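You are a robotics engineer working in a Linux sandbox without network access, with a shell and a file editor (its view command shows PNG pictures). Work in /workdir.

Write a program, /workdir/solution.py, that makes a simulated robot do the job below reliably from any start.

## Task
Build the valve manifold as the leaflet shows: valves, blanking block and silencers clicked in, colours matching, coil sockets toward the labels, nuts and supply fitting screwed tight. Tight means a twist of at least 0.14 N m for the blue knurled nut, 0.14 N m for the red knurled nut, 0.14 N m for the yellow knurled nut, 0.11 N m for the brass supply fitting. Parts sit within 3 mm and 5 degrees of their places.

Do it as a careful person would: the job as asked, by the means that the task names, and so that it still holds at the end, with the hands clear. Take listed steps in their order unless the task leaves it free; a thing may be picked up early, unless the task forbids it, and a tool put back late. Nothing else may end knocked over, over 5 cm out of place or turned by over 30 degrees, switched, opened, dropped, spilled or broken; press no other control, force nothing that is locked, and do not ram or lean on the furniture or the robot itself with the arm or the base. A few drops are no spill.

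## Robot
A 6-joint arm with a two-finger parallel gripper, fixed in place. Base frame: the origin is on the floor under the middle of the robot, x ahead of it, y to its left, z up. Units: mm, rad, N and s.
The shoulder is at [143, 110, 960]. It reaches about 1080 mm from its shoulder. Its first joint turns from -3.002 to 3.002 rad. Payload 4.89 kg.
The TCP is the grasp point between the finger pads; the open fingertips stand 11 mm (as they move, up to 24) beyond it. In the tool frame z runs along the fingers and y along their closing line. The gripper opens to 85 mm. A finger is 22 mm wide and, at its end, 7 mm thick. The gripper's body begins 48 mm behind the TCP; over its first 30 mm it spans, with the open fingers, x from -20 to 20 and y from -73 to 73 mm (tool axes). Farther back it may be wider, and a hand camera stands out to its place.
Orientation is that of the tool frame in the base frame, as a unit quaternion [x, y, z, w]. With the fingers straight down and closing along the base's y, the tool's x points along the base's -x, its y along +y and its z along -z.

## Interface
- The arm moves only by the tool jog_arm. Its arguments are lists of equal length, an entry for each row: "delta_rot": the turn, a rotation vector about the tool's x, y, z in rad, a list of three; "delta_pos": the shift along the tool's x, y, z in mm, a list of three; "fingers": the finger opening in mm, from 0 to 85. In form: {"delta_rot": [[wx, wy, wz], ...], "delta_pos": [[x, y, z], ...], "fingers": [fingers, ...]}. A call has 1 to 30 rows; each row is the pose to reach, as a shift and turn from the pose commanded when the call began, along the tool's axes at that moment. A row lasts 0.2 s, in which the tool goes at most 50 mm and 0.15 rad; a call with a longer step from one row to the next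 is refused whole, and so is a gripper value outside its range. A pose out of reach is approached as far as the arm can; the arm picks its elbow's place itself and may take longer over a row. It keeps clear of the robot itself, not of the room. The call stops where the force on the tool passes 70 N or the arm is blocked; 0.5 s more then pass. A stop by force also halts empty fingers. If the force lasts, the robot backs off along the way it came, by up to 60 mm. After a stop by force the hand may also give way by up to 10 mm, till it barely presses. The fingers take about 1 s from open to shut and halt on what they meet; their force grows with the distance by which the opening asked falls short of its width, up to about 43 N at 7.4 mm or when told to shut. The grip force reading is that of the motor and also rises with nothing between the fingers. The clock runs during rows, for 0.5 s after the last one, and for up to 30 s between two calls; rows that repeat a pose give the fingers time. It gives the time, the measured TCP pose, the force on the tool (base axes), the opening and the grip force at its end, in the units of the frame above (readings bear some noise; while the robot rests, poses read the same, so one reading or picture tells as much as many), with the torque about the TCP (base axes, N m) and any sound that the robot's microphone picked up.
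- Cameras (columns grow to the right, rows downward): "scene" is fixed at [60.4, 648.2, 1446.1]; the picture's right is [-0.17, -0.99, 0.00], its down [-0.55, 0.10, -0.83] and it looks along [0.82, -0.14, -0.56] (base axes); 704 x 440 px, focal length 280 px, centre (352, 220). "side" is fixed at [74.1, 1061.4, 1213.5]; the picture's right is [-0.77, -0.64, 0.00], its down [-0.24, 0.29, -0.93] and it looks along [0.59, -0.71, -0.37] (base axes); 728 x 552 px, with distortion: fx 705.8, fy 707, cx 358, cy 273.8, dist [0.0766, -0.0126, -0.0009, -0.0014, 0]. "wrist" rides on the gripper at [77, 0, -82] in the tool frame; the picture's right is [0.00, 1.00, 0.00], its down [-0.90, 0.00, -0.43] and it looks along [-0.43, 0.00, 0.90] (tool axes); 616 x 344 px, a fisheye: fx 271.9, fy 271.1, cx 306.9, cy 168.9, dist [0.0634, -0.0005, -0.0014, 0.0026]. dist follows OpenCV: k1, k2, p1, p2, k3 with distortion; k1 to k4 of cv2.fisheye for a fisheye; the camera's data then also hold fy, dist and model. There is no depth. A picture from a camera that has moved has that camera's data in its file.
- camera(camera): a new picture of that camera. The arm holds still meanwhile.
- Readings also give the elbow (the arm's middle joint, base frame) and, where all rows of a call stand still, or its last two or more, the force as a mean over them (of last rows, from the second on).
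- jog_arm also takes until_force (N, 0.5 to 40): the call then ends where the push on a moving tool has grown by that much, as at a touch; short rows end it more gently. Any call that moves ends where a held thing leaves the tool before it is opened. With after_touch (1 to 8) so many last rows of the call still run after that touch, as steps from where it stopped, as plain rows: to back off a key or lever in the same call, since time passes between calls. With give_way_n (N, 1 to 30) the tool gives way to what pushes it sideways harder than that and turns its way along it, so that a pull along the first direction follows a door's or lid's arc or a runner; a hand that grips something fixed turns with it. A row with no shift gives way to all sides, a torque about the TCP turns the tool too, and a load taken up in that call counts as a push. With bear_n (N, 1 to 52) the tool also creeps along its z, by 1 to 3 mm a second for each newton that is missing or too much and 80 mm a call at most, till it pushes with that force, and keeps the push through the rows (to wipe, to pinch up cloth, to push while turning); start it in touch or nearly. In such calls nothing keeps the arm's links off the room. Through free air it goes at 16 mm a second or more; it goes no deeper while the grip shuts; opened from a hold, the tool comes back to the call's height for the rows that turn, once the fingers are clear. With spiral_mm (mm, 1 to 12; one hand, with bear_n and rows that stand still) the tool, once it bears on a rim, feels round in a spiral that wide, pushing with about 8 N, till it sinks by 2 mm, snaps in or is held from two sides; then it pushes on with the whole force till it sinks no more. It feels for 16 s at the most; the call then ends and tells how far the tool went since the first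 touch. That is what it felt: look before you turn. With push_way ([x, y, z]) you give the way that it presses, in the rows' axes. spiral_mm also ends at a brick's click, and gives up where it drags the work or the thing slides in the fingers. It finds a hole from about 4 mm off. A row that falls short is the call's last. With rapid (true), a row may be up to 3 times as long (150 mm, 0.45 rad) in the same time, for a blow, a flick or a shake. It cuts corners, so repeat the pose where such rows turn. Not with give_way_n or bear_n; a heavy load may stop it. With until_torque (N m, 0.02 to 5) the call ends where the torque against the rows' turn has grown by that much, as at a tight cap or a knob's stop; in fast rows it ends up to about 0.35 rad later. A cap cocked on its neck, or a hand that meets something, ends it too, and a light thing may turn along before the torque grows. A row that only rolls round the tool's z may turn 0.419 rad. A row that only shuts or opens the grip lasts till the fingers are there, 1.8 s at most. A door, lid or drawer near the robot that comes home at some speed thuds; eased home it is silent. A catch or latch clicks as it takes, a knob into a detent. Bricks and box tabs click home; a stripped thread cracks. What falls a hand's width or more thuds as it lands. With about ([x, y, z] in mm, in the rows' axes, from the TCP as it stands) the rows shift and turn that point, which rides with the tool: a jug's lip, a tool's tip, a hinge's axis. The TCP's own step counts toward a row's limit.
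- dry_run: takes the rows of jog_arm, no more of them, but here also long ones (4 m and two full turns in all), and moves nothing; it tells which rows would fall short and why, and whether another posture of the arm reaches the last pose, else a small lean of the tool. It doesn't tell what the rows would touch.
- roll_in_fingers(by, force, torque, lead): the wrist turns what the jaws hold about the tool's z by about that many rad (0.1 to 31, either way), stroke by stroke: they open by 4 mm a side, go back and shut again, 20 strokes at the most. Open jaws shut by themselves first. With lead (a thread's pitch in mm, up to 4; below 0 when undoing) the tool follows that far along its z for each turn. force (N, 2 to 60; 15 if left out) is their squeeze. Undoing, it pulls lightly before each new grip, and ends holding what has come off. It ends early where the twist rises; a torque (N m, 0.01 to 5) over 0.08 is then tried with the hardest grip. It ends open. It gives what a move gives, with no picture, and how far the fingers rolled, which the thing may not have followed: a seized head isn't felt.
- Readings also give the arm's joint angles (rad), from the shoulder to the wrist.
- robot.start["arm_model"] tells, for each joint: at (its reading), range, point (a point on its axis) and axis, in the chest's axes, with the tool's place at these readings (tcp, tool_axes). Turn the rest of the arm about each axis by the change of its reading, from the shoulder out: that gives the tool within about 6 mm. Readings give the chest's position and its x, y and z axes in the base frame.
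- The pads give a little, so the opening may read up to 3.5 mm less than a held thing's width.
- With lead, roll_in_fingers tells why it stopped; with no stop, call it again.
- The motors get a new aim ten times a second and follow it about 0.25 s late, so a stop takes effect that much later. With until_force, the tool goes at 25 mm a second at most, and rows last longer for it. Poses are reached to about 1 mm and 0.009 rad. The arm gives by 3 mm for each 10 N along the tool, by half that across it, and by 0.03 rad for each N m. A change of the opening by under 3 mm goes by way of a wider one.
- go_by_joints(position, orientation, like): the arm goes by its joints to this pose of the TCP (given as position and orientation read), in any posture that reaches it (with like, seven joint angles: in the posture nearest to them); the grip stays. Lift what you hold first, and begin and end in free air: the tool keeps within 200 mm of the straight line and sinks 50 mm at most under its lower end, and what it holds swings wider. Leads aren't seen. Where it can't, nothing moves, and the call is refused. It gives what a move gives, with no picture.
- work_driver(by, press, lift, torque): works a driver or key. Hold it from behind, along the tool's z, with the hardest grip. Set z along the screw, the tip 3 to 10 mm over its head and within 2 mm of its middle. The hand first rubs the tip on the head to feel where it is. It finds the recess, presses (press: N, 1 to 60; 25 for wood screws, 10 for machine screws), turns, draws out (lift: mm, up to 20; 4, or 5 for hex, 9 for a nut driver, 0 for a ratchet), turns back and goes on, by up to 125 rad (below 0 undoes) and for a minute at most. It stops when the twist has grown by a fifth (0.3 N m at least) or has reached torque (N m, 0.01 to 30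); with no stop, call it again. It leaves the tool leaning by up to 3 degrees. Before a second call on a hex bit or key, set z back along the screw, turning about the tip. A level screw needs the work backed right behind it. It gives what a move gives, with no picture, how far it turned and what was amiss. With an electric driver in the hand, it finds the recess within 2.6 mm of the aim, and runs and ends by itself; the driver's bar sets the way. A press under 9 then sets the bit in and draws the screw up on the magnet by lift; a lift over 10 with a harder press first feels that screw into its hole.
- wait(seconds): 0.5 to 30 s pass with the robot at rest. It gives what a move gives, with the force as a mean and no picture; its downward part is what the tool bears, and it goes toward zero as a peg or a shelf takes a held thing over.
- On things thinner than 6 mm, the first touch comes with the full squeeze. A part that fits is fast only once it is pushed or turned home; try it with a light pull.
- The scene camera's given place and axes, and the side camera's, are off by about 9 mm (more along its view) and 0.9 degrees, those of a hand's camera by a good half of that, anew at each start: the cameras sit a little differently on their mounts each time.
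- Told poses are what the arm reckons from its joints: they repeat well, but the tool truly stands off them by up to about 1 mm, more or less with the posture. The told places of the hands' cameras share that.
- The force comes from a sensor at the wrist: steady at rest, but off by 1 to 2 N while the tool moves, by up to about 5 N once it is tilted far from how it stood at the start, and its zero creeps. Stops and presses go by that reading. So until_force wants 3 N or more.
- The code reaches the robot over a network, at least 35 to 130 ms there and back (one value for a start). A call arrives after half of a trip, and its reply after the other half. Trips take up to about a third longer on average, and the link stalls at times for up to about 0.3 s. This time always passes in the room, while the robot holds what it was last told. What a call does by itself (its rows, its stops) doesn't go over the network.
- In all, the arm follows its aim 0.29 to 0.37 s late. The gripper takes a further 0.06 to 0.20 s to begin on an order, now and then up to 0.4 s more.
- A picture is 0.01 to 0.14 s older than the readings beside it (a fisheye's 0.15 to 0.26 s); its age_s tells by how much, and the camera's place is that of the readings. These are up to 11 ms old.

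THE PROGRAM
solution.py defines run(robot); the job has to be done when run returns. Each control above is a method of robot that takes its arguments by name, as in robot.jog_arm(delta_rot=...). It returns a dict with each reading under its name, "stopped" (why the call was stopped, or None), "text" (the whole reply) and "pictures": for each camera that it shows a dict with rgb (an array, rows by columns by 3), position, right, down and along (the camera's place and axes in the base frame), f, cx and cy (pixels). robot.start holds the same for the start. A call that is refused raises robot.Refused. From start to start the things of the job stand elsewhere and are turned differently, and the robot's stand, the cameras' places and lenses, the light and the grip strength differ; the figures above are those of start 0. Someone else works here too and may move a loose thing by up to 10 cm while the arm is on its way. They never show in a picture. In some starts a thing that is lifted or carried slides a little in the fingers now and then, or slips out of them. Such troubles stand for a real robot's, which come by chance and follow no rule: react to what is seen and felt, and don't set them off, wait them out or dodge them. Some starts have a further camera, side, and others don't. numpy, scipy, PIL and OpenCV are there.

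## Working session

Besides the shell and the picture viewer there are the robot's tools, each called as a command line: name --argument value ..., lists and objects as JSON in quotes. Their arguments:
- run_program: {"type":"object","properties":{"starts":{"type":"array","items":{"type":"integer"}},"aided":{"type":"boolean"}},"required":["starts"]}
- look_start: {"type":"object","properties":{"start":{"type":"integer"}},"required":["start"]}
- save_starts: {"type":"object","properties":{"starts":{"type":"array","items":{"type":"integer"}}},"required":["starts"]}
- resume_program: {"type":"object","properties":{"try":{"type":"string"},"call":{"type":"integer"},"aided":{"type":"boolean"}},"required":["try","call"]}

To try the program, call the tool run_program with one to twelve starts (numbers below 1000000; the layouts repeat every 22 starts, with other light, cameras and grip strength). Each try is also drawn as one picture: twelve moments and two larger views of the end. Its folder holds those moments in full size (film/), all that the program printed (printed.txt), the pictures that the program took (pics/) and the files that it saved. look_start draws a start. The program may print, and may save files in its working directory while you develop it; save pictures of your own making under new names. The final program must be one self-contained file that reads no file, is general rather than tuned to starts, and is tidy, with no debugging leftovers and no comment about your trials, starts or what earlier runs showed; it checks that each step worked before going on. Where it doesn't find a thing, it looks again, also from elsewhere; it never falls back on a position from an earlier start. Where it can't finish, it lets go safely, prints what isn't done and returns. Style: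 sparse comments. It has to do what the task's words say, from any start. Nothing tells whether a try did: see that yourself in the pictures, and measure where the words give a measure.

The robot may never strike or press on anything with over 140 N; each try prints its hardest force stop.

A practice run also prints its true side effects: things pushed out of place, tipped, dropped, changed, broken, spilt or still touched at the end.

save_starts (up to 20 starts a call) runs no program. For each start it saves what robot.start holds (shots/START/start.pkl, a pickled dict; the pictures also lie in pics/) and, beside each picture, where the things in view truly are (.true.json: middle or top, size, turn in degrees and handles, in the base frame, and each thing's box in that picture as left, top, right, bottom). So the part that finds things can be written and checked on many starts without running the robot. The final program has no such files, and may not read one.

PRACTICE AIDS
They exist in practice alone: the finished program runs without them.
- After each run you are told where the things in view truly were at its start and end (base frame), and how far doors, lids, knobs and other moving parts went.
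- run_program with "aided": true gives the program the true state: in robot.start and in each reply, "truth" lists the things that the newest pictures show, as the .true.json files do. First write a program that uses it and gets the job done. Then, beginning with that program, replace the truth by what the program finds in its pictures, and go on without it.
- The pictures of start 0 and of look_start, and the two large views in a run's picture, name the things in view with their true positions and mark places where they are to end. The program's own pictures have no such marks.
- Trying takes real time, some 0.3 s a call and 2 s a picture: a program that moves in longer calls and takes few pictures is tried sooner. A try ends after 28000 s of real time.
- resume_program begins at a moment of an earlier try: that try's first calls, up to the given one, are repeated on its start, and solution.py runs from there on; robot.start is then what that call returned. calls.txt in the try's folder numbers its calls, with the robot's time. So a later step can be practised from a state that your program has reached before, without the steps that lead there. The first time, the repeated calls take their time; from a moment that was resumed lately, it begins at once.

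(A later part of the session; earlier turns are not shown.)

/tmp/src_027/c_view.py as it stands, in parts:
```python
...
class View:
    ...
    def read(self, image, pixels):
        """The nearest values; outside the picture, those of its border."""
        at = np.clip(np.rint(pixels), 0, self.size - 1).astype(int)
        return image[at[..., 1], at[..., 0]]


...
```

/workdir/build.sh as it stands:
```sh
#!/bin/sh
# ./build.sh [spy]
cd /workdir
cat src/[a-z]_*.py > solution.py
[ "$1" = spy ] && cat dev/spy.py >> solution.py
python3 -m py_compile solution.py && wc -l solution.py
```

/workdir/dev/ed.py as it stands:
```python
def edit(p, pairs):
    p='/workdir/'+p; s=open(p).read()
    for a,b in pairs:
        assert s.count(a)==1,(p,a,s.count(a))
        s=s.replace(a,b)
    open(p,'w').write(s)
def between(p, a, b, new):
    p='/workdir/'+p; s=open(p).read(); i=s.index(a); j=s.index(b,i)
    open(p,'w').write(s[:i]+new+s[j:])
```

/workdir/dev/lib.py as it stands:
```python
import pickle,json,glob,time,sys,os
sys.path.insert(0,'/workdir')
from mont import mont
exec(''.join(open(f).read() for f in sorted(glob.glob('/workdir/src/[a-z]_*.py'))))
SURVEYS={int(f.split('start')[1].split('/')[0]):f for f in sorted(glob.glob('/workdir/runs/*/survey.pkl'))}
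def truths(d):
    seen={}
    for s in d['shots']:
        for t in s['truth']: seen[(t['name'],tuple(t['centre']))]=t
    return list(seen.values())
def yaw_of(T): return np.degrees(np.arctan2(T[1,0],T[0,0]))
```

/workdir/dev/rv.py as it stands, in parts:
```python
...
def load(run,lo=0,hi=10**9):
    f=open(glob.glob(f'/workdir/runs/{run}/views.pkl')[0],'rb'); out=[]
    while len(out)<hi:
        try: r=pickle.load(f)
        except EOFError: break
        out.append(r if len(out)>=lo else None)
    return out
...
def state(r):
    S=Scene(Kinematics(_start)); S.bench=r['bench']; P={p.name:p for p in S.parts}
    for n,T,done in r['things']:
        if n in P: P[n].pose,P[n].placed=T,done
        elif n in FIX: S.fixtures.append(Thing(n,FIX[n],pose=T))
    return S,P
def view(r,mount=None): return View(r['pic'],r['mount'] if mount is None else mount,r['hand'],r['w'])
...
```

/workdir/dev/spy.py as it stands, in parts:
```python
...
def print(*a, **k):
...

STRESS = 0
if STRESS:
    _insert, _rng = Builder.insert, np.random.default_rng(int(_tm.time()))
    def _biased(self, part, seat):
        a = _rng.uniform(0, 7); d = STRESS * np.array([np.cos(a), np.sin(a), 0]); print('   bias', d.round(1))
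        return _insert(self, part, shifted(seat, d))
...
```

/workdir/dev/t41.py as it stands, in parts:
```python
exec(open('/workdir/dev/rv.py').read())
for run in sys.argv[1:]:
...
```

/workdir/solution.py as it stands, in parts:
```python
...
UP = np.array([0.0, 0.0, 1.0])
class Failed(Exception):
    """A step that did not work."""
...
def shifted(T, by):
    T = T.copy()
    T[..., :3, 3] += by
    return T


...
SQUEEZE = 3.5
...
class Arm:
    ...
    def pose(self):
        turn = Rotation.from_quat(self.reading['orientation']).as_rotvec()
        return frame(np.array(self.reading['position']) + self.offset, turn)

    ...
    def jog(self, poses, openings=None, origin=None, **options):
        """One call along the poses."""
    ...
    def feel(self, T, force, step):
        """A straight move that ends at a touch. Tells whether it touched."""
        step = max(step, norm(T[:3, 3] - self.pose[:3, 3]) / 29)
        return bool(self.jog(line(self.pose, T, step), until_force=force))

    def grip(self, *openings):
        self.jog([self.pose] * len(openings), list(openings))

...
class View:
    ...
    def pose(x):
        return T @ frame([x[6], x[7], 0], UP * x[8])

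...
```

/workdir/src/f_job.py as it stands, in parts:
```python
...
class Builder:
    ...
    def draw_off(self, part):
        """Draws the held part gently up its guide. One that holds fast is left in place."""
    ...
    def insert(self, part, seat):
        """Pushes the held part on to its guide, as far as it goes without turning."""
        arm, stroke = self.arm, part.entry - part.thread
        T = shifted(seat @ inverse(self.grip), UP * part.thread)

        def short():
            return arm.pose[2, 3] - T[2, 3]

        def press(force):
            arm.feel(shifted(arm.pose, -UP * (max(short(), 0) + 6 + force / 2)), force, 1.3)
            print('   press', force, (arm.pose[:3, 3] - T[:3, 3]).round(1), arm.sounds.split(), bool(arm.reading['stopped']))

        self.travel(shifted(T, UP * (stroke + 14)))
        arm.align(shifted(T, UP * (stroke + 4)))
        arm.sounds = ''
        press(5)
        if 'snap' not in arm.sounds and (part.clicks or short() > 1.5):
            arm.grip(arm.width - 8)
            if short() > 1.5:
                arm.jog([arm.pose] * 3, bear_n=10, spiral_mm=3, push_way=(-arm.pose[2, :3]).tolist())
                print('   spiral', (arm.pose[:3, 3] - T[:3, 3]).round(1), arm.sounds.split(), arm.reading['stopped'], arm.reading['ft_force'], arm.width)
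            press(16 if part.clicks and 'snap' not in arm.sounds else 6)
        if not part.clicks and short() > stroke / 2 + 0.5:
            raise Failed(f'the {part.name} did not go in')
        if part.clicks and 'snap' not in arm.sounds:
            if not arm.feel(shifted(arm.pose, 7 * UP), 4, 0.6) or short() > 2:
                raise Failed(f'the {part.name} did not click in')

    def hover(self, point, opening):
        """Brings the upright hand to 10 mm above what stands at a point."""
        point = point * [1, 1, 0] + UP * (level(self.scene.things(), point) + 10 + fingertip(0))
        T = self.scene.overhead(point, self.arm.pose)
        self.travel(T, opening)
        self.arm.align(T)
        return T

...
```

```bash
cd /workdir && export OMP_NUM_THREADS=1 OPENBLAS_NUM_THREADS=1 && sed -n '/v49 t592/,/v70 t818/p' runs/032_start21/log.txt | cut -c1-170; awk '$2>590 && $2<770' runs/032_start21/calls.txt | tr '\n' ';' | sed 's/ s jog_arm//g'; echo; for f in runs/02[4-9]*/log.txt runs/03*/log.txt; do grep -B4 "slipped" $f | grep -E "took|slipped|^\[v" | cut -c1-60 | tr '\n' ' ' | sed "s#^#$(basename $(dirname $f)) #"; grep -q slipped $f && echo; done; python3 - <<'EOF'
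exec(open('/workdir/dev/rv.py').read())
R=load('032_start21')
ims=[]
for i in (49,50,55,56,57,58,63,64,86):
    r=R[i]; S,P=state(r); im=view(r).rgb[...,::-1].copy(); cv2.putText(im,f"{i} {r['tag']} {r['time']}",(60,20),0,.6,(0,255,255),2); ims.append(cv2.resize(im,None,fx=.8,fy=.8))
cv2.imwrite('/workdir/v/a.png',np.vstack([np.hstack(ims[k:k+3]) for k in (0,3,6)]))
EOF
```

```text
[v49 t592] coil for the red valve: [526.3 327.9 754. ] yaw -71.1 tilt 0.0 TRUE-est [-0.5 -0.3 -0. ] yaw -71.0 tilt 0 cpu 1.6
   fit ('tilt 0', ([-0., -0., 34.]), 24.0, 38.0, ([657., 309., 802.]), 'tilt 0', []) cpu 0.2
   hover 0.64 0.89 0.2
   took [526.2 328.  754. ] yaw -71.2 tilt 0.0 TRUE-est [-0.5 -0.4 -0. ] yaw -71.0 tilt 0 24.0
   bias [-0.7  1.4  0. ]
Trying again: the part slipped out of the fingers.
   guide coil for the red valve 2 []
   guide coil for the red valve 2 []
   guide coil for the red valve 3 []
[v57 t656] coil for the red valve: [632.9 330.4 815.8] yaw -68.0 tilt 95.2 TRUE-est [-0.  -0.4  0.3] yaw -68.0 tilt 94 cpu 10.7
   fit None cpu 0.0
   move ('tilt 11', ([ -0., -20.,  -0.]), 24.0, 38.0, ([512., 403., 755.]), 'tilt 0', []) cpu 0.4
   hover 0.66 0.62 0.1
   took [632.9 330.4 815.8] yaw -67.9 tilt 95.2 TRUE-est [-0.  -0.4  0.3] yaw -68.0 tilt 94 24.0
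Trying again: the part slipped out of the fingers.
[v60 t693] coil for the red valve: [505.1 390.5 755. ] yaw 149.8 tilt 90.0 TRUE-est [-0.1 -0.5 -0. ] yaw 150.0 tilt 90 cpu 1.8
   fit None cpu 0.0
   move ('tilt 45', ([ -0., -17.,  31.]), 24.0, 38.0, ([505., 390., 740.]), 'tilt 45', []) cpu 0.1
   hover 0.62 0.87 0.6
   took [505.1 390.5 755. ] yaw 149.7 tilt 90.0 TRUE-est [-0.1 -0.5 -0. ] yaw 150.0 tilt 90 24.0
[v63 t732] coil for the red valve: [504.4 390.7 754. ] yaw -178.5 tilt 0.0 TRUE-est [-0.3 -0.6 -0. ] yaw -180.0 tilt 0 cpu 1.9
   fit ('tilt 0', ([-0., -0., 34.]), 24.0, 38.0, ([657., 309., 802.]), 'tilt 0', []) cpu 0.3
   hover 0.62 0.88 0.7
   took [504.7 390.6 754. ] yaw -179.4 tilt 0.0 TRUE-est [-0.7 -0.6 -0. ] yaw -180.0 tilt 0 24.0
   bias [-1.6 -0.4  0. ]
Trying again: the part slipped out of the fingers.
[v66 t765] coil for the red valve: [503.9 391.1 754.1] yaw -178.1 tilt 0.0 TRUE-est [-0.7 -0.1 -0.1] yaw -180.0 tilt 0 cpu 1.9
   fit ('tilt 0', ([-0., -0., 34.]), 24.0, 38.0, ([657., 309., 802.]), 'tilt 0', []) cpu 0.4
   hover 0.77 0.57 0.5
   took [503.5 391.3 754.1] yaw -179.1 tilt 0.0 TRUE-est [-0.4 -0.3 -0.1] yaw -180.0 tilt 0 24.0
   bias [-0.2  1.6  0. ]
   press 5 [-0.  -0.  27.2] [] True
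   spiral [ 0.8 -2.   0.2] [] stopped in row 3: it sank and bears again, or is held from two sides; the commanded pose is now the measured one [-0.6, 0.9, 0.3] 24.0
   press 6 [ 0.9 -2.   0.1] [] True
   guide coil for the red valve 1 [0.3  0.51 0.65]
[v70 t818] coil for the yellow valve: [431.8 -72.1 754. ] yaw -94.9 tilt 0.0 TRUE-est [ 0.1 -0.4 -0. ] yaw -95.0 tilt 0 cpu 1.8
219 592.0;220 592.1 s camera;221 599.0;222 599.0 s camera;223 600.4;224 601.7;225 603.0;226 605.3;227 607.1;228 610.8;229 613.4 s wait;230 617.5;231 617.6 s camera;232 623.3;233 623.4 s camera;234 629.0;235 629.1 s camera;236 633.8;237 633.9 s camera;238 640.5;239 640.5 s camera;240 646.9;241 646.9 s camera;242 655.5;243 655.6 s camera;244 662.5;245 662.5 s camera;246 664.0;247 665.2;248 668.3;249 670.6;250 677.6;251 679.6;252 682.2 s wait;253 688.1;254 688.1 s camera;255 692.9;256 692.9 s camera;257 699.0;258 699.1 s camera;259 700.5;260 701.8;261 703.1;262 707.0;263 708.7;264 714.2;265 716.1;266 718.5;267 720.3;268 722.2;269 726.8;270 726.8 s camera;271 731.6;272 731.6 s camera;273 739.2;274 742.1;275 742.1 s camera;276 743.6;277 744.9;278 746.1;279 748.4;280 750.4;281 753.3;282 755.9 s wait;283 760.6;284 760.7 s camera;285 765.4;286 765.5 s camera;
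027_start3 [v69 t694] blue nut: [ 774.5 -147.5  746. ] yaw 0.0 tilt 0.0    took [ 774.3 -147.6  746. ] yaw 0.0 tilt 0.0 TRUE-est [ 0 Trying again: the part slipped out of the fingers. 
027_start41    took [1020.5   -8.   753. ] yaw -93.8 tilt 0.0 TRUE-est [ Trying again: the part slipped out of the fingers. [v68 t660] coil for the yellow valve: [ 306.1 -496.   754.1]    took [ 306.3 -496.1  754.1] yaw -119.6 tilt 0.0 TRUE-est  Trying again: the part slipped out of the fingers. 
027_start6 [v30 t342] red valve: [655.9 309.8 753. ] yaw -120.9 tilt 0.    took [655.9 309.9 753. ] yaw -120.9 tilt 0.0 TRUE-est [-0 Trying again: the part slipped out of the fingers.    took [805.2 116.9 760.5] yaw -64.3 tilt 79.5 TRUE-est [-1 Trying again: the part slipped out of the fingers. 
030_start5 [v59 t578] coil for the yellow valve: [485.5   8.6 754.1] ya    took [485.6   8.4 754.1] yaw -152.8 tilt 0.0 TRUE-est [-0 Trying again: the part slipped out of the fingers. [v64 t627] coil for the yellow valve: [492.7  12.2 754.1] ya    took [492.6  12.3 754.1] yaw -152.9 tilt 0.0 TRUE-est [-0 Trying again: the part slipped out of the fingers. 
030_start8 [v14 t76] supply fitting: [800.1  57.4 756. ] yaw 0.0 tilt 0    took [799.8  57.5 756. ] yaw 0.0 tilt 0.0 TRUE-est [ 0.2  Trying again: the part slipped out of the fingers. 
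031_start12 [v80 t1134] yellow nut: [568.2 270.1 748.2] yaw -110.8 tilt     took [568.1 270.2 748.2] yaw -110.8 tilt 0.0 TRUE-est [-1 Trying again: the part slipped out of the fingers. 
031_start21 [v32 t366] yellow valve: [482.7 226.9 753. ] yaw 156.5 tilt     took [482.8 226.9 753. ] yaw 156.4 tilt 0.0 TRUE-est [-0. Trying again: the part slipped out of the fingers. 
031_start8 [v59 t599] coil for the yellow valve: [474.2 125.9 754. ] ya    took [474.  125.8 754. ] yaw 128.8 tilt 0.0 TRUE-est [-0. Trying again: the part slipped out of the fingers. [v72 t934] red nut: [545.4 253.2 748.2] yaw -116.5 tilt 0.0     took [545.2 253.1 748.2] yaw -116.5 tilt 0.0 TRUE-est [-0 Trying again: the part slipped out of the fingers. 
032_start20    took [790.3 -66.7 754.1] yaw -78.5 tilt 0.0 TRUE-est [ 1. Trying again: the part slipped out of the fingers. 
032_start21    took [526.2 328.  754. ] yaw -71.2 tilt 0.0 TRUE-est [-0. Trying again: the part slipped out of the fingers.    took [632.9 330.4 815.8] yaw -67.9 tilt 95.2 TRUE-est [-0 Trying again: the part slipped out of the fingers.    took [504.7 390.6 754. ] yaw -179.4 tilt 0.0 TRUE-est [-0 Trying again: the part slipped out of the fingers. 
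```

View /workdir/v/a.png

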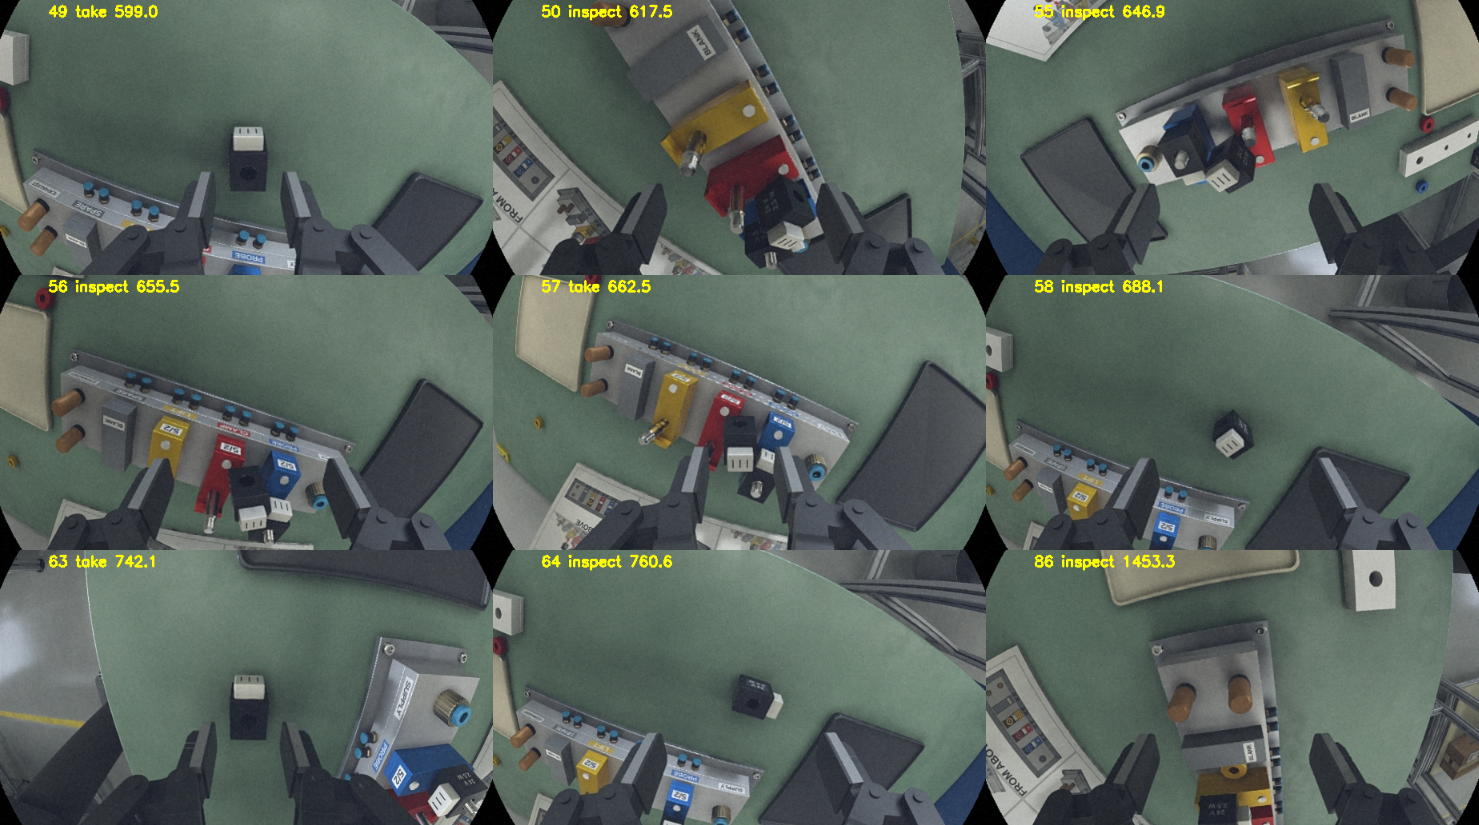

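```bash
cd /workdir && export OMP_NUM_THREADS=1 OPENBLAS_NUM_THREADS=1 && python3 - <<'EOF'
import sys; sys.path.insert(0,'dev')
from ed import *
between('src/f_job.py',"        arm.sounds = ''\n        press(5)","    def hover(self",'''        arm.grip(arm.width - 2 * SQUEEZE - 1)
        arm.sounds = ''
        press(5)
        if 'snap' not in arm.sounds and short() > 1.5:
            arm.jog([arm.pose] * 3, bear_n=10, spiral_mm=3, push_way=(-arm.pose[2, :3]).tolist())
            print('   spiral', (arm.pose[:3, 3] - T[:3, 3]).round(1), arm.sounds.split(), (arm.reading['stopped'] or '')[17:30], arm.reading['ft_force'], arm.width)
            press(6)
        if not part.clicks and not -2.5 < short() < stroke / 2 + 0.5:
            self.draw_off(part)
            raise Failed(f'the {part.name} did not go in')
        if part.clicks and 'snap' not in arm.sounds:
            press(16)
            if 'snap' not in arm.sounds and (not arm.feel(shifted(arm.pose, 7 * UP), 4, 0.6) or short() > 2):
                raise Failed(f'the {part.name} did not click in')

''')
edit('dev/spy.py',[("d = STRESS * np.array","d = (STRESS if part.shape.disc else 0) * np.array"),("default_rng(int(_tm.time()))","default_rng()")])
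EOF
./build.sh spy && sed -i 's/^STRESS = 0/STRESS = 2.0/' solution.py; sed -n '/def insert/,/def hover/p' src/f_job.py
```

```text
1817 solution.py
    def insert(self, part, seat):
        """Pushes the held part on to its guide, as far as it goes without turning."""
        arm, stroke = self.arm, part.entry - part.thread
        T = shifted(seat @ inverse(self.grip), UP * part.thread)

        def short():
            return arm.pose[2, 3] - T[2, 3]

        def press(force):
            arm.feel(shifted(arm.pose, -UP * (max(short(), 0) + 6 + force / 2)), force, 1.3)
            print('   press', force, (arm.pose[:3, 3] - T[:3, 3]).round(1), arm.sounds.split(), bool(arm.reading['stopped']))

        self.travel(shifted(T, UP * (stroke + 14)))
        arm.align(shifted(T, UP * (stroke + 4)))
        arm.grip(arm.width - 2 * SQUEEZE - 1)
        arm.sounds = ''
        press(5)
        if 'snap' not in arm.sounds and short() > 1.5:
            arm.jog([arm.pose] * 3, bear_n=10, spiral_mm=3, push_way=(-arm.pose[2, :3]).tolist())
            print('   spiral', (arm.pose[:3, 3] - T[:3, 3]).round(1), arm.sounds.split(), (arm.reading['stopped'] or '')[17:30], arm.reading['ft_force'], arm.width)
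            press(6)
        if not part.clicks and not -2.5 < short() < stroke / 2 + 0.5:
            self.draw_off(part)
            raise Failed(f'the {part.name} did not go in')
        if part.clicks and 'snap' not in arm.sounds:
            press(16)
            if 'snap' not in arm.sounds and (not arm.feel(shifted(arm.pose, 7 * UP), 4, 0.6) or short() > 2):
                raise Failed(f'the {part.name} did not click in')

    def hover(self, point, opening):
```

run_program --starts '[21,24,25,26,28,33]' --aided true

```text
start 21: the program ran to its end; ended at 1513 s after 442 calls; force stops 0; side effects: none; picture: runs/033_start21/film.png
truly, at the start (base frame, mm): black solenoid coil middle [521.0, 326.0, 754.0], turned -71.0 degrees; black solenoid coil middle [643.0, 19.0, 758.0], turned -17.0 degrees; black solenoid coil middle [427.0, -72.0, 754.0], turned -95.0 degrees; blue air valve middle [786.0, 660.0, 772.0], turned -5.0 degrees; blue knurled nut middle [434.0, 76.0, 746.0], turned -82.0 degrees; red air valve middle [457.0, 446.0, 772.0], turned -178.0 degrees; red knurled nut middle [551.0, 82.0, 746.0], turned 113.0 degrees; yellow air valve middle [482.0, 227.0, 772.0], turned 156.0 degrees; yellow knurled nut middle [824.0, -21.0, 746.0], turned 172.0 degrees; grey blanking block middle [436.0, 532.0, 749.0], turned 64.0 degrees; bronze silencer middle [759.0, 70.0, 761.0], turned 85.0 degrees; bronze silencer middle [668.0, -146.0, 761.0], turned 146.0 degrees; brass supply fitting middle [488.0, 162.0, 754.0], turned 71.0 degrees; white fitting block middle [505.0, 45.0, 749.0], turned -90.0 degrees; cream coil tray middle [640.0, -5.0, 745.0], turned -90.0 degrees
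truly, at the end (base frame, mm): black solenoid coil middle [652.0, 261.0, 816.0], turned -91.0 degrees; black solenoid coil middle [652.0, 357.0, 816.0], turned -87.0 degrees; black solenoid coil middle [652.0, 309.0, 816.0], turned -92.0 degrees; blue air valve middle [645.0, 357.0, 808.0], turned -89.0 degrees; blue knurled nut middle [657.0, 357.0, 836.0], turned -147.0 degrees; red air valve middle [645.0, 309.0, 808.0], turned -91.0 degrees; red knurled nut middle [657.0, 309.0, 836.0], turned 120.0 degrees; yellow air valve middle [645.0, 261.0, 808.0], turned -91.0 degrees; yellow knurled nut middle [657.0, 261.0, 836.0], turned 162.0 degrees; grey blanking block middle [645.0, 213.0, 785.0], turned -90.0 degrees; bronze silencer middle [665.0, 163.0, 785.0], turned 83.0 degrees; bronze silencer middle [625.0, 163.0, 785.0], turned 168.0 degrees; brass supply fitting middle [645.0, 409.0, 783.0], turned 135.0 degrees; leaflet middle [917.0, 311.0, 873.0], turned -81.0 degrees; cream coil tray middle [640.0, -5.0, 745.0], turned -90.0 degrees; white fitting block middle [505.0, 45.0, 749.0], turned -90.0 degrees
v58 Trying again: the blue nut did not go in.
v76 The manifold is built.

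start 24: the program ran to its end; ended at 1472 s after 401 calls; force stops 0; side effects: none; picture: runs/033_start24/film.png
truly, at the start (base frame, mm): black solenoid coil middle [898.0, -77.0, 754.0], turned -145.0 degrees; black solenoid coil middle [632.0, -2.0, 758.0], turned -111.0 degrees; black solenoid coil middle [793.0, 169.0, 754.0], turned 175.0 degrees; blue air valve middle [644.0, 550.0, 776.0], turned 3.0 degrees; blue knurled nut middle [888.0, -157.0, 746.0], turned 70.0 degrees; red air valve middle [568.0, 367.0, 772.0], turned -39.0 degrees; red knurled nut middle [582.0, -178.0, 746.0], turned 83.0 degrees; yellow air valve middle [558.0, 275.0, 772.0], turned -32.0 degrees; yellow knurled nut middle [549.0, 139.0, 746.0], turned -167.0 degrees; grey blanking block middle [772.0, 480.0, 749.0], turned 132.0 degrees; bronze silencer middle [605.0, 70.0, 761.0], turned -48.0 degrees; bronze silencer middle [701.0, 15.0, 765.0], turned -121.0 degrees; brass supply fitting middle [794.0, -2.0, 751.0], turned 90.0 degrees; white fitting block middle [555.0, -5.0, 749.0], turned -90.0 degrees; cream coil tray middle [690.0, -55.0, 745.0], turned -90.0 degrees
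truly, at the end (base frame, mm): black solenoid coil middle [702.0, 259.0, 816.0], turned -88.0 degrees; black solenoid coil middle [702.0, 211.0, 816.0], turned -90.0 degrees; black solenoid coil middle [702.0, 307.0, 816.0], turned -92.0 degrees; blue air valve middle [695.0, 307.0, 808.0], turned -91.0 degrees; blue knurled nut middle [707.0, 307.0, 836.0], turned 71.0 degrees; red air valve middle [695.0, 259.0, 808.0], turned -89.0 degrees; red knurled nut middle [707.0, 259.0, 836.0], turned 80.0 degrees; yellow air valve middle [695.0, 211.0, 808.0], turned -90.0 degrees; yellow knurled nut middle [707.0, 211.0, 836.0], turned 178.0 degrees; grey blanking block middle [695.0, 163.0, 785.0], turned -90.0 degrees; bronze silencer middle [675.0, 113.0, 785.0], turned -48.0 degrees; bronze silencer middle [715.0, 113.0, 785.0], turned -114.0 degrees; brass supply fitting middle [695.0, 359.0, 783.0], turned -120.0 degrees; leaflet middle [965.0, 186.0, 873.0], turned -86.0 degrees; cream coil tray middle [690.0, -55.0, 745.0], turned -90.0 degrees; white fitting block middle [555.0, -5.0, 749.0], turned -90.0 degrees
v70 The manifold is built.

start 25: the program ran to its end; ended at 1553 s after 445 calls; force stops 0; side effects: none; picture: runs/033_start25/film.png
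truly, at the start (base frame, mm): black solenoid coil middle [503.0, 264.0, 754.0], turned 58.0 degrees; black solenoid coil middle [506.0, -127.0, 754.0], turned 118.0 degrees; black solenoid coil middle [487.0, -60.0, 754.0], turned 97.0 degrees; blue air valve middle [521.0, 401.0, 772.0], turned -128.0 degrees; blue knurled nut middle [775.0, -147.0, 746.0], turned -156.0 degrees; red air valve middle [624.0, 564.0, 776.0], turned -129.0 degrees; red knurled nut middle [717.0, -147.0, 746.0], turned -21.0 degrees; yellow air valve middle [771.0, 260.0, 775.0], turned -132.0 degrees; yellow knurled nut middle [572.0, 235.0, 746.0], turned 127.0 degrees; grey blanking block middle [783.0, 361.0, 749.0], turned 22.0 degrees; bronze silencer middle [471.0, 112.0, 761.0], turned -38.0 degrees; bronze silencer middle [504.0, 210.0, 761.0], turned -74.0 degrees; brass supply fitting middle [571.0, -99.0, 754.0], turned -7.0 degrees; white fitting block middle [555.0, 45.0, 749.0], turned -90.0 degrees
truly, at the end (base frame, mm): black solenoid coil middle [702.0, 358.0, 816.0], turned -91.0 degrees; black solenoid coil middle [702.0, 309.0, 816.0], turned -91.0 degrees; black solenoid coil middle [702.0, 261.0, 816.0], turned -91.0 degrees; blue air valve middle [695.0, 357.0, 808.0], turned -90.0 degrees; blue knurled nut middle [707.0, 357.0, 836.0], turned -137.0 degrees; red air valve middle [695.0, 309.0, 808.0], turned -91.0 degrees; red knurled nut middle [707.0, 309.0, 836.0], turned 19.0 degrees; yellow air valve middle [695.0, 261.0, 808.0], turned -90.0 degrees; yellow knurled nut middle [707.0, 261.0, 836.0], turned 87.0 degrees; grey blanking block middle [695.0, 213.0, 785.0], turned -90.0 degrees; bronze silencer middle [675.0, 163.0, 785.0], turned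 -38.0 degrees; bronze silencer middle [715.0, 163.0, 785.0], turned -91.0 degrees; brass supply fitting middle [695.0, 409.0, 783.0], turned 55.0 degrees; leaflet middle [959.0, 201.0, 873.0], turned -85.0 degrees; cream coil tray middle [690.0, -5.0, 745.0], turned -90.0 degrees; white fitting block middle [555.0, 45.0, 749.0], turned -90.0 degrees
v23 Trying again: the part slipped out of the fingers.
v72 Trying again: the yellow nut did not go in.
v78 The manifold is built.

start 26: the program ran to its end; ended at 1140 s after 470 calls; force stops 0; side effects: none; picture: runs/033_start26/film.png
truly, at the start (base frame, mm): black solenoid coil middle [963.0, 244.0, 754.0], turned -20.0 degrees; black solenoid coil middle [722.0, 144.0, 754.0], turned -143.0 degrees; black solenoid coil middle [781.0, -67.0, 758.0], turned -37.0 degrees; blue air valve middle [651.0, 250.0, 772.0], turned -41.0 degrees; blue knurled nut middle [652.0, 112.0, 746.0], turned -160.0 degrees; red air valve middle [743.0, 360.0, 772.0], turned 21.0 degrees; red knurled nut middle [613.0, -48.0, 746.0], turned 113.0 degrees; yellow air valve middle [648.0, 478.0, 772.0], turned -98.0 degrees; yellow knurled nut middle [750.0, 268.0, 746.0], turned 89.0 degrees; grey blanking block middle [673.0, 374.0, 749.0], turned -142.0 degrees; bronze silencer middle [1003.0, -65.0, 761.0], turned 62.0 degrees; bronze silencer middle [958.0, -85.0, 761.0], turned 128.0 degrees; brass supply fitting middle [636.0, 58.0, 754.0], turned 3.0 degrees; white fitting block middle [705.0, -5.0, 749.0], turned -90.0 degrees; cream coil tray middle [827.0, -80.0, 745.0], turned -95.0 degrees
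truly, at the end (base frame, mm): black solenoid coil middle [852.0, 307.0, 816.0], turned -90.0 degrees; black solenoid coil middle [852.0, 259.0, 816.0], turned -90.0 degrees; black solenoid coil middle [852.0, 211.0, 816.0], turned -90.0 degrees; blue air valve middle [845.0, 307.0, 808.0], turned -90.0 degrees; blue knurled nut middle [647.0, 114.0, 746.0], turned -160.0 degrees; red air valve middle [845.0, 259.0, 808.0], turned -90.0 degrees; red knurled nut middle [613.0, -48.0, 746.0], turned 113.0 degrees; yellow air valve middle [845.0, 211.0, 808.0], turned -91.0 degrees; yellow knurled nut middle [750.0, 268.0, 746.0], turned 89.0 degrees; grey blanking block middle [845.0, 163.0, 785.0], turned -90.0 degrees; bronze silencer middle [865.0, 113.0, 785.0], turned 75.0 degrees; bronze silencer middle [825.0, 113.0, 785.0], turned 135.0 degrees; brass supply fitting middle [845.0, 359.0, 783.0], turned 20.0 degrees; white fitting block middle [705.0, -5.0, 749.0], turned -90.0 degrees; cream coil tray middle [827.0, -80.0, 745.0], turned -95.0 degrees
v54 Trying again: the coil for the yellow valve is not home.
v61 Trying again: the fingers missed the blue nut.
v64 Trying again: the fingers missed the blue nut.
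v67 Trying again: the fingers missed the blue nut.
v70 Trying again: the fingers missed the blue nut.
v73 Trying again: the fingers missed the blue nut.
v76 Trying again: the fingers missed the blue nut.
v79 Trying again: the fingers missed the blue nut.
v82 Trying again: the fingers missed the blue nut.
v85 Trying again: the fingers missed the blue nut.
v88 Trying again: the fingers missed the blue nut.
v91 Trying again: the fingers missed the blue nut.
v94 Trying again: the fingers missed the blue nut.
v97 Trying again: the fingers missed the blue nut.
v100 Trying again: the fingers missed the blue nut.
v103 Trying again: the fingers missed the blue nut.
v106 Trying again: the fingers missed the blue nut.
v106 Stopped: gave up on the blue nut.
v106 Not done: blue nut, red nut, yellow nut.

start 28: the program ran to its end; ended at 1856 s after 568 calls; force stops 0; side effects: none; picture: runs/033_start28/film.png
truly, at the start (base frame, mm): black solenoid coil middle [592.0, 3.0, 754.0], turned -37.0 degrees; black solenoid coil middle [733.0, 144.0, 758.0], turned 99.0 degrees; black solenoid coil middle [804.0, 113.0, 757.0], turned -3.0 degrees; blue air valve middle [876.0, 547.0, 772.0], turned -166.0 degrees; blue knurled nut middle [623.0, -70.0, 746.0], turned -162.0 degrees; red air valve middle [811.0, 727.0, 772.0], turned -90.0 degrees; red knurled nut middle [880.0, 254.0, 746.0], turned 1.0 degrees; yellow air valve middle [878.0, 463.0, 772.0], turned 151.0 degrees; yellow knurled nut middle [690.0, 193.0, 746.0], turned 158.0 degrees; grey blanking block middle [658.0, 420.0, 749.0], turned 68.0 degrees; bronze silencer middle [723.0, 7.0, 765.0], turned -12.0 degrees; bronze silencer middle [814.0, -83.0, 765.0], turned 147.0 degrees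; brass supply fitting middle [675.0, 363.0, 754.0], turned -163.0 degrees; white fitting block middle [655.0, 45.0, 749.0], turned -90.0 degrees; cream coil tray middle [785.0, -7.0, 745.0], turned -89.0 degrees
truly, at the end (base frame, mm): black solenoid coil middle [802.0, 308.0, 816.0], turned -90.0 degrees; black solenoid coil middle [802.0, 358.0, 816.0], turned -96.0 degrees; black solenoid coil middle [802.0, 261.0, 816.0], turned -91.0 degrees; blue air valve middle [795.0, 357.0, 808.0], turned -91.0 degrees; blue knurled nut middle [807.0, 357.0, 836.0], turned 165.0 degrees; red air valve middle [795.0, 309.0, 808.0], turned -91.0 degrees; red knurled nut middle [807.0, 309.0, 836.0], turned -6.0 degrees; yellow air valve middle [795.0, 261.0, 808.0], turned -91.0 degrees; yellow knurled nut middle [807.0, 261.0, 836.0], turned 133.0 degrees; grey blanking block middle [795.0, 213.0, 785.0], turned -90.0 degrees; bronze silencer middle [815.0, 163.0, 785.0], turned 1.0 degrees; bronze silencer middle [775.0, 163.0, 785.0], turned 170.0 degrees; brass supply fitting middle [795.0, 409.0, 783.0], turned -178.0 degrees; leaflet middle [1073.0, 268.0, 873.0], turned -100.0 degrees; cream coil tray middle [785.0, -7.0, 745.0], turned -89.0 degrees; white fitting block middle [655.0, 45.0, 749.0], turned -90.0 degrees
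v56 Trying again: the part slipped out of the fingers.
v76 Trying again: the fingers missed the coil for the yellow valve.
v80 Trying again: the coil for the yellow valve is not where it was.
v84 Trying again: the part slipped out of the fingers.
v96 Trying again: the blue nut is not where it was.
v101 Trying again: the blue nut is already fast.
v113 The manifold is built.

start 33: the program ran to its end; ended at 1713 s after 487 calls; force stops 0; side effects: none; picture: runs/033_start33/film.png
truly, at the start (base frame, mm): black solenoid coil middle [364.0, -799.0, 758.0], turned 133.0 degrees; black solenoid coil middle [191.0, -981.0, 754.0], turned -76.0 degrees; black solenoid coil middle [152.0, -925.0, 754.0], turned -128.0 degrees; blue air valve middle [328.0, -561.0, 772.0], turned -44.0 degrees; blue knurled nut middle [293.0, -454.0, 746.0], turned 158.0 degrees; red air valve middle [599.0, -594.0, 752.0], turned -59.0 degrees; red knurled nut middle [319.0, -669.0, 752.0], turned -83.0 degrees; yellow air valve middle [441.0, -433.0, 772.0], turned -16.0 degrees; yellow knurled nut middle [371.0, -875.0, 746.0], turned 23.0 degrees; grey blanking block middle [741.0, -553.0, 749.0], turned 140.0 degrees; bronze silencer middle [364.0, -471.0, 761.0], turned 22.0 degrees; bronze silencer middle [48.0, -739.0, 761.0], turned 151.0 degrees; brass supply fitting middle [391.0, -394.0, 754.0], turned 56.0 degrees; black valve tray middle [612.0, -378.0, 745.0], turned -135.0 degrees
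truly, at the end (base frame, mm): black solenoid coil middle [468.0, -596.0, 816.0], turned -135.0 degrees; black solenoid coil middle [502.0, -562.0, 816.0], turned -136.0 degrees; black solenoid coil middle [434.0, -630.0, 816.0], turned -135.0 degrees; blue air valve middle [497.0, -557.0, 808.0], turned -136.0 degrees; blue knurled nut middle [505.0, -566.0, 836.0], turned 140.0 degrees; red air valve middle [463.0, -591.0, 808.0], turned -134.0 degrees; red knurled nut middle [471.0, -599.0, 836.0], turned -151.0 degrees; yellow air valve middle [429.0, -625.0, 808.0], turned -136.0 degrees; yellow knurled nut middle [437.0, -634.0, 836.0], turned -54.0 degrees; grey blanking block middle [395.0, -659.0, 785.0], turned -135.0 degrees; bronze silencer middle [374.0, -708.0, 785.0], turned 23.0 degrees; bronze silencer middle [345.0, -680.0, 785.0], turned -179.0 degrees; brass supply fitting middle [533.0, -520.0, 783.0], turned 65.0 degrees; leaflet middle [565.0, -854.0, 873.0], turned -138.0 degrees; cream coil tray middle [270.0, -819.0, 745.0], turned -136.0 degrees; white fitting block middle [177.0, -679.0, 749.0], turned -135.0 degrees
v86 The manifold is built.
```

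```bash
cd /workdir && sed -n '/coil for the red valve:/,/v67/p' runs/033_start26/log.txt | cut -c1-170 | head -50; echo ======; sed -n '/coil for the blue valve:/,/red nut:/p' runs/033_start28/log.txt | cut -c1-170 | grep -v "guide.*\[\]" | head -90
```

```text
[v49 t606] coil for the red valve: [723.6 140.1 754. ] yaw -143.8 tilt 0.0 TRUE-est [ 1.3 -0.1 -0. ] yaw -143.0 tilt 0 cpu 1.5
   fit ('tilt 0', ([-0., -0., 34.]), 24.0, 38.0, ([856., 259., 802.]), 'tilt 0', []) cpu 0.2
   hover 0.55 0.84 0.8
   took [723.9 140.3 754. ] yaw -143.9 tilt 0.0 TRUE-est [ 1.  -0.4 -0. ] yaw -143.0 tilt 0 23.9
   bias [0. 0. 0.]
   press 5 [0.3 0.5 0.2] [] True
   guide coil for the red valve 1 [-1.98  0.45  0.56]
[v53 t648] coil for the yellow valve: [782.4 -63.2 758.1] yaw -37.3 tilt 0.0 TRUE-est [ 1.6  0.2 -0.1] yaw -37.0 tilt 0 cpu 1.7
   fit ('tilt 0', ([-0., -0., 36.]), 24.0, 38.0, ([856., 211., 802.]), 'tilt 0', []) cpu 0.3
   hover 0.55 0.68 0.5
   took [782.2 -63.3 758.1] yaw -37.4 tilt 0.0 TRUE-est [ 1.8  0.3 -0.1] yaw -37.0 tilt 0 23.9
   bias [0. 0. 0.]
   press 5 [-0.2  0.8 25.7] [] True
   spiral [-1.4  0.4  0.3] ['pop']  it sank and  [1.2, 0.8, 1.6] 23.9
   press 6 [-1.   0.5  0.4] ['pop', 'snap'] True
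   home coil for the yellow valve -7.2 []
Trying again: the coil for the yellow valve is not home.
   guide coil for the yellow valve 2 [-0.73  0.58  0.6 ]
[v56 t707] coil for the yellow valve: [855.8 210.6 815.3] yaw -90.0 tilt 0.0 TRUE-est [1.2 0.4 0.7] yaw -90.0 tilt 0 cpu 0.5
   fit ('tilt 0', ([-0., -0., 36.]), 24.0, 38.0, ([856., 211., 802.]), 'tilt 0', []) cpu 0.2
   hover 0.60 0.55 0.1
   took [855.7 210.5 815.3] yaw -90.0 tilt 0.0 TRUE-est [1.3 0.5 0.7] yaw -90.0 tilt 0 23.9
   bias [-0. -0.  0.]
   press 5 [ 0.1  0.7 25.4] [] True
   spiral [ 0.1  1.1 -0.6] []  it sank and  [0.1, 0.3, 1.7] 23.9
   press 6 [ 0.1  1.1 -0.6] [] True
   guide coil for the yellow valve 1 [-0.39  0.53  0.6 ]
[v60 t747] blue nut: [650.6 112.3 748.2] yaw -82.2 tilt 0.0 TRUE-est [ 1.4 -0.3 -0.1] yaw -160.0 tilt 0 cpu 1.1
   fit ('tilt 0', ([-0., -0., 29.]), 22.0, 36.0, ([856., 307., 830.]), 'tilt 0', []) cpu 0.7
   hover 0.78 0.90 0.4
Trying again: the fingers missed the blue nut.
[v63 t772] blue nut: [650.7 112.5 748.2] yaw -65.1 tilt 0.0 TRUE-est [ 1.3 -0.5 -0.1] yaw -160.0 tilt 0 cpu 1.0
   fit ('tilt 0', ([-0., -0., 29.]), 22.0, 36.0, ([856., 307., 830.]), 'tilt 0', []) cpu 0.2
   hover 0.71 0.93 0.7
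Trying again: the fingers missed the blue nut.
[v66 t797] blue nut: [650.7 112.3 748.2] yaw 0.0 tilt 0.0 TRUE-est [ 1.3 -0.3 -0.1] yaw -160.0 tilt 0 cpu 1.0
   fit ('tilt 0', ([-0.,  0., 29.]), 22.0, 36.0, ([856., 307., 830.]), 'tilt 0', []) cpu 0.1
   hover 0.75 0.88 0.5
Trying again: the fingers missed the blue nut.
[v69 t821] blue nut: [650.5 111.9 748.2] yaw 0.0 tilt 0.0 TRUE-est [ 1.5  0.1 -0.1] yaw -160.0 tilt 0 cpu 1.0
   fit ('tilt 0', ([-0., -0., 29.]), 22.0, 36.0, ([856., 307., 830.]), 'tilt 0', []) cpu 0.1
   hover 0.72 0.92 0.8
Trying again: the fingers missed the blue nut.
[v72 t846] blue nut: [649.6 112.3 748.2] yaw 51.2 tilt 0.0 TRUE-est [ 1.4  0.7 -0.1] yaw -160.0 tilt 0 cpu 1.1
   fit ('tilt 0', ([ 0.,  0., 29.]), 22.0, 36.0, ([856., 307., 830.]), 'tilt 0', []) cpu 0.1
   hover 0.79 0.88 0.8
Trying again: the fingers missed the blue nut.
[v75 t870] blue nut: [649.4 112.4 748.2] yaw 0.0 tilt 0.0 TRUE-est [ 1.6  0.6 -0.1] yaw -160.0 tilt 0 cpu 1.1
   fit ('tilt 0', ([-0., -0., 29.]), 22.0, 36.0, ([856., 307., 830.]), 'tilt 0', []) cpu 0.1
   hover 0.79 0.87 0.9
======
[v52 t619] coil for the blue valve: [729.4 143.2 757.1] yaw 99.1 tilt 12.5 TRUE-est [-1.2  0.  -0.1] yaw 99.0 tilt 11 cpu 5.2
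   fit None cpu 0.0
   move ('tilt 12', ([-0., -0., 33.]), 24.0, 38.0, ([656., 290., 740.]), 'tilt 0', []) cpu 0.8
   hover 0.67 0.82 0.5
   took [729.5 143.3 757.1] yaw 99.1 tilt 12.5 TRUE-est [-1.3 -0.1 -0.1] yaw 99.0 tilt 11 23.9
[v55 t656] coil for the blue valve: [656.4 289.1 754. ] yaw -179.3 tilt 0.0 TRUE-est [-0.4 -0.1 -0. ] yaw -180.0 tilt 0 cpu 1.8
   fit ('tilt 0', ([-0., -0., 34.]), 24.0, 38.0, ([808., 357., 802.]), 'tilt 0', []) cpu 0.3
   hover 0.67 0.86 0.1
   took [656.4 289.2 754. ] yaw -179.2 tilt 0.0 TRUE-est [-0.4 -0.2 -0. ] yaw -180.0 tilt 0 23.9
   bias [0. 0. 0.]
Trying again: the part slipped out of the fingers.
[v60 t703] coil for the blue valve: [723.9 279.  752. ] yaw -85.1 tilt 90.0 TRUE-est [-0.6 -1.  -0. ] yaw 113.0 tilt 90 cpu 5.4
   fit None cpu 0.0
   move ('tilt 0', ([18., -5., 14.]), 40.0, 54.0, ([663., 382., 752.]), 'tilt 0', []) cpu 0.1
   hover 0.56 0.74 0.3
   took [724.  278.8 752. ] yaw -85.0 tilt 90.0 TRUE-est [-0.6 -0.8 -0. ] yaw 113.0 tilt 90 39.9
[v63 t746] coil for the blue valve: [656.9 370.9 752. ] yaw 11.2 tilt 90.0 TRUE-est [-1.2 -0.3 -0. ] yaw -44.0 tilt 90 cpu 1.7
   fit None cpu 0.0
   move ('tilt 45', ([17., -5., 31.]), 40.0, 54.0, ([616., 230., 740.]), 'tilt 45', []) cpu 0.1
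   hover 0.71 0.75 0.8
   took [656.9 371.  752. ] yaw 11.3 tilt 90.0 TRUE-est [-1.2 -0.4 -0. ] yaw -44.0 tilt 90 40.3
[v66 t784] coil for the blue valve: [617.6 230.4 754. ] yaw 0.3 tilt 0.0 TRUE-est [-0.6 -0.4 -0. ] yaw 0.0 tilt 0 cpu 1.7
   fit ('tilt 0', ([-0., -0., 34.]), 24.0, 38.0, ([808., 357., 802.]), 'tilt 0', []) cpu 0.3
   hover 0.78 0.54 0.6
   took [617.6 230.5 754. ] yaw 0.3 tilt 0.0 TRUE-est [-0.6 -0.5 -0. ] yaw 0.0 tilt 0 23.9
   bias [0. 0. 0.]
   press 5 [ 0.3  0.3 32.1] [] True
   spiral [ 0.2 -0.   5.4] []  it sank and  [-0.2, 0.8, 1.5] 23.9
   press 6 [ 0.2 -0.   5.4] [] True
   guide coil for the blue valve 1 [-0.01  0.58  0.74]
[v70 t828] coil for the red valve: [595.2   6.9 754. ] yaw -36.1 tilt 0.0 TRUE-est [-0.2  0.2 -0. ] yaw -37.0 tilt 0 cpu 1.7
   fit ('tilt 0', ([-0., -0., 34.]), 24.0, 38.0, ([808., 309., 802.]), 'tilt 0', []) cpu 0.3
   hover 0.64 0.80 0.7
   took [595.2   6.9 754. ] yaw -36.4 tilt 0.0 TRUE-est [-0.2  0.1 -0. ] yaw -37.0 tilt 0 23.9
   bias [0. 0. 0.]
   press 5 [ 0.1  0.1 27.3] [] True
   spiral [-0.4  0.3  0.8] []  it sank and  [0.2, 0.3, 1.1] 23.9
   press 6 [-0.4  0.3  0.8] [] True
   guide coil for the red valve 1 [0.66 0.6  0.69]
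[v75 t880] coil for the yellow valve: [805.3 117.4 760.5] yaw 99.3 tilt 96.1 TRUE-est [-0.7  0.2 -1.6] yaw -3.0 tilt 20 cpu 6.1
   fit None cpu 0.0
   move ('tilt 23', ([-19.,   0.,  14.]), 28.0, 42.0, ([668., 297., 752.]), 'tilt 0', []) cpu 0.1
   hover 0.44 0.83 1.2
Trying again: the fingers missed the coil for the yellow valve.
[v79 t925] coil for the yellow valve: [805.8 117.5 761.3] yaw -58.8 tilt 74.7 TRUE-est [-1.1  0.1 -2.6] yaw -8.0 tilt 19 cpu 6.6
   fit None cpu 0.0
   move ('tilt 26', ([19., -0., 14.]), 28.0, 42.0, ([668., 297., 752.]), 'tilt 0', []) cpu 1.7
   hover 0.33 -0.23 0.3
Trying again: the coil for the yellow valve is not where it was.
[v83 t954] coil for the yellow valve: [806.1 117.6 760.3] yaw -48.7 tilt 68.9 TRUE-est [-1.3  0.  -1.7] yaw -8.0 tilt 19 cpu 6.3
   fit None cpu 0.0
   move ('tilt 23', ([22., 13., 14.]), 28.0, 42.0, ([668., 297., 752.]), 'tilt 30', []) cpu 3.5
   hover 0.51 0.65 1.2
   took [805.6 117.7 760.3] yaw -49.5 tilt 68.9 TRUE-est [-0.7 -0.1 -1.7] yaw -8.0 tilt 19 28.8
Trying again: the part slipped out of the fingers.
[v88 t999] coil for the yellow valve: [823.2 -15.6 756. ] yaw -35.4 tilt 90.0 TRUE-est [-0.7 -0.4 -0. ] yaw -105.0 tilt 90 cpu 4.1
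   fit None cpu 0.0
   move ('tilt 45', ([-20.,  -5.,  26.]), 40.0, 54.0, ([656., 290., 740.]), 'tilt 45', []) cpu 0.3
   hover 0.78 0.74 1.2
   took [823.2 -15.4 756. ] yaw -35.7 tilt 90.0 TRUE-est [-0.7 -0.6 -0. ] yaw -105.0 tilt 90 40.3
[v91 t1039] coil for the yellow valve: [656.6 291.6 754. ] yaw -121.1 tilt 0.0 TRUE-est [-0.3 -0.2 -0. ] yaw -120.0 tilt 0 cpu 1.9
   fit ('tilt 0', ([-0., -0., 34.]), 24.0, 38.0, ([808., 261., 802.]), 'tilt 0', []) cpu 0.3
   hover 0.71 0.88 0.6
   took [656.8 291.4 754. ] yaw -120.0 tilt 0.0 TRUE-est [-0.4  0.1 -0. ] yaw -120.0 tilt 0 23.9
   bias [0. 0. 0.]
   press 5 [0.1 0.2 0.6] [] True
   guide coil for the yellow valve 1 [0.19 0.59 0.69]
[v95 t1079] blue nut: [623.4 -69.8 748.2] yaw -94.4 tilt 0.0 TRUE-est [-0.4 -0.2 -0.1] yaw -162.0 tilt 0 cpu 1.0
   fit ('tilt 0', ([ 0., -0., 29.]), 22.0, 36.0, ([808., 357., 830.]), 'tilt 0', []) cpu 0.7
   hover 0.04 -1.00 0.9
Trying again: the blue nut is not where it was.
[v100 t1110] blue nut: [ 592.  -156.6  748.2] yaw 0.0 tilt 0.0 TRUE-est [-0.  -0.4 -0.1] yaw 167.0 tilt 0 cpu 2.1
   fit ('tilt 0', ([-0.,  0., 29.]), 22.0, 36.0, ([808., 357., 830.]), 'tilt 0', []) cpu 0.2
   hover 0.76 0.89 0.1
   took [ 592.1 -156.6  748.2] yaw 0.0 tilt 0.0 TRUE-est [-0.1 -0.4 -0.1] yaw 167.0 tilt 0 21.2
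   bias [ 0.3 -2.   0. ]
   press 5 [ 0.4 -0.6  3.6] [] True
   spiral [-0.9  2.4 -3.7] []  it sank and  [-0.5, 0.3, 1.0] 21.2
   press 6 [-0.9  2.4 -3.7] [] True
Trying again: the blue nut is already fast.
   roll 18.326 None [808.  357.7 857.4] pop
   roll 15.708 None [807.2 357.4 855.7] snap
   roll 4.416 the twist at the wrist rose to the torque asked for [807.7 357.8 856.2] None
   home blue nut 1.3 []
   guide blue nut 1 [-0.2   0.64  0.57]
[v104 t1361] red nut: [881.5 253.9 748.2] yaw 0.0 tilt 0.0 TRUE-est [-1.5  0.1 -0.1] yaw 1.0 tilt 0 cpu 1.2
```

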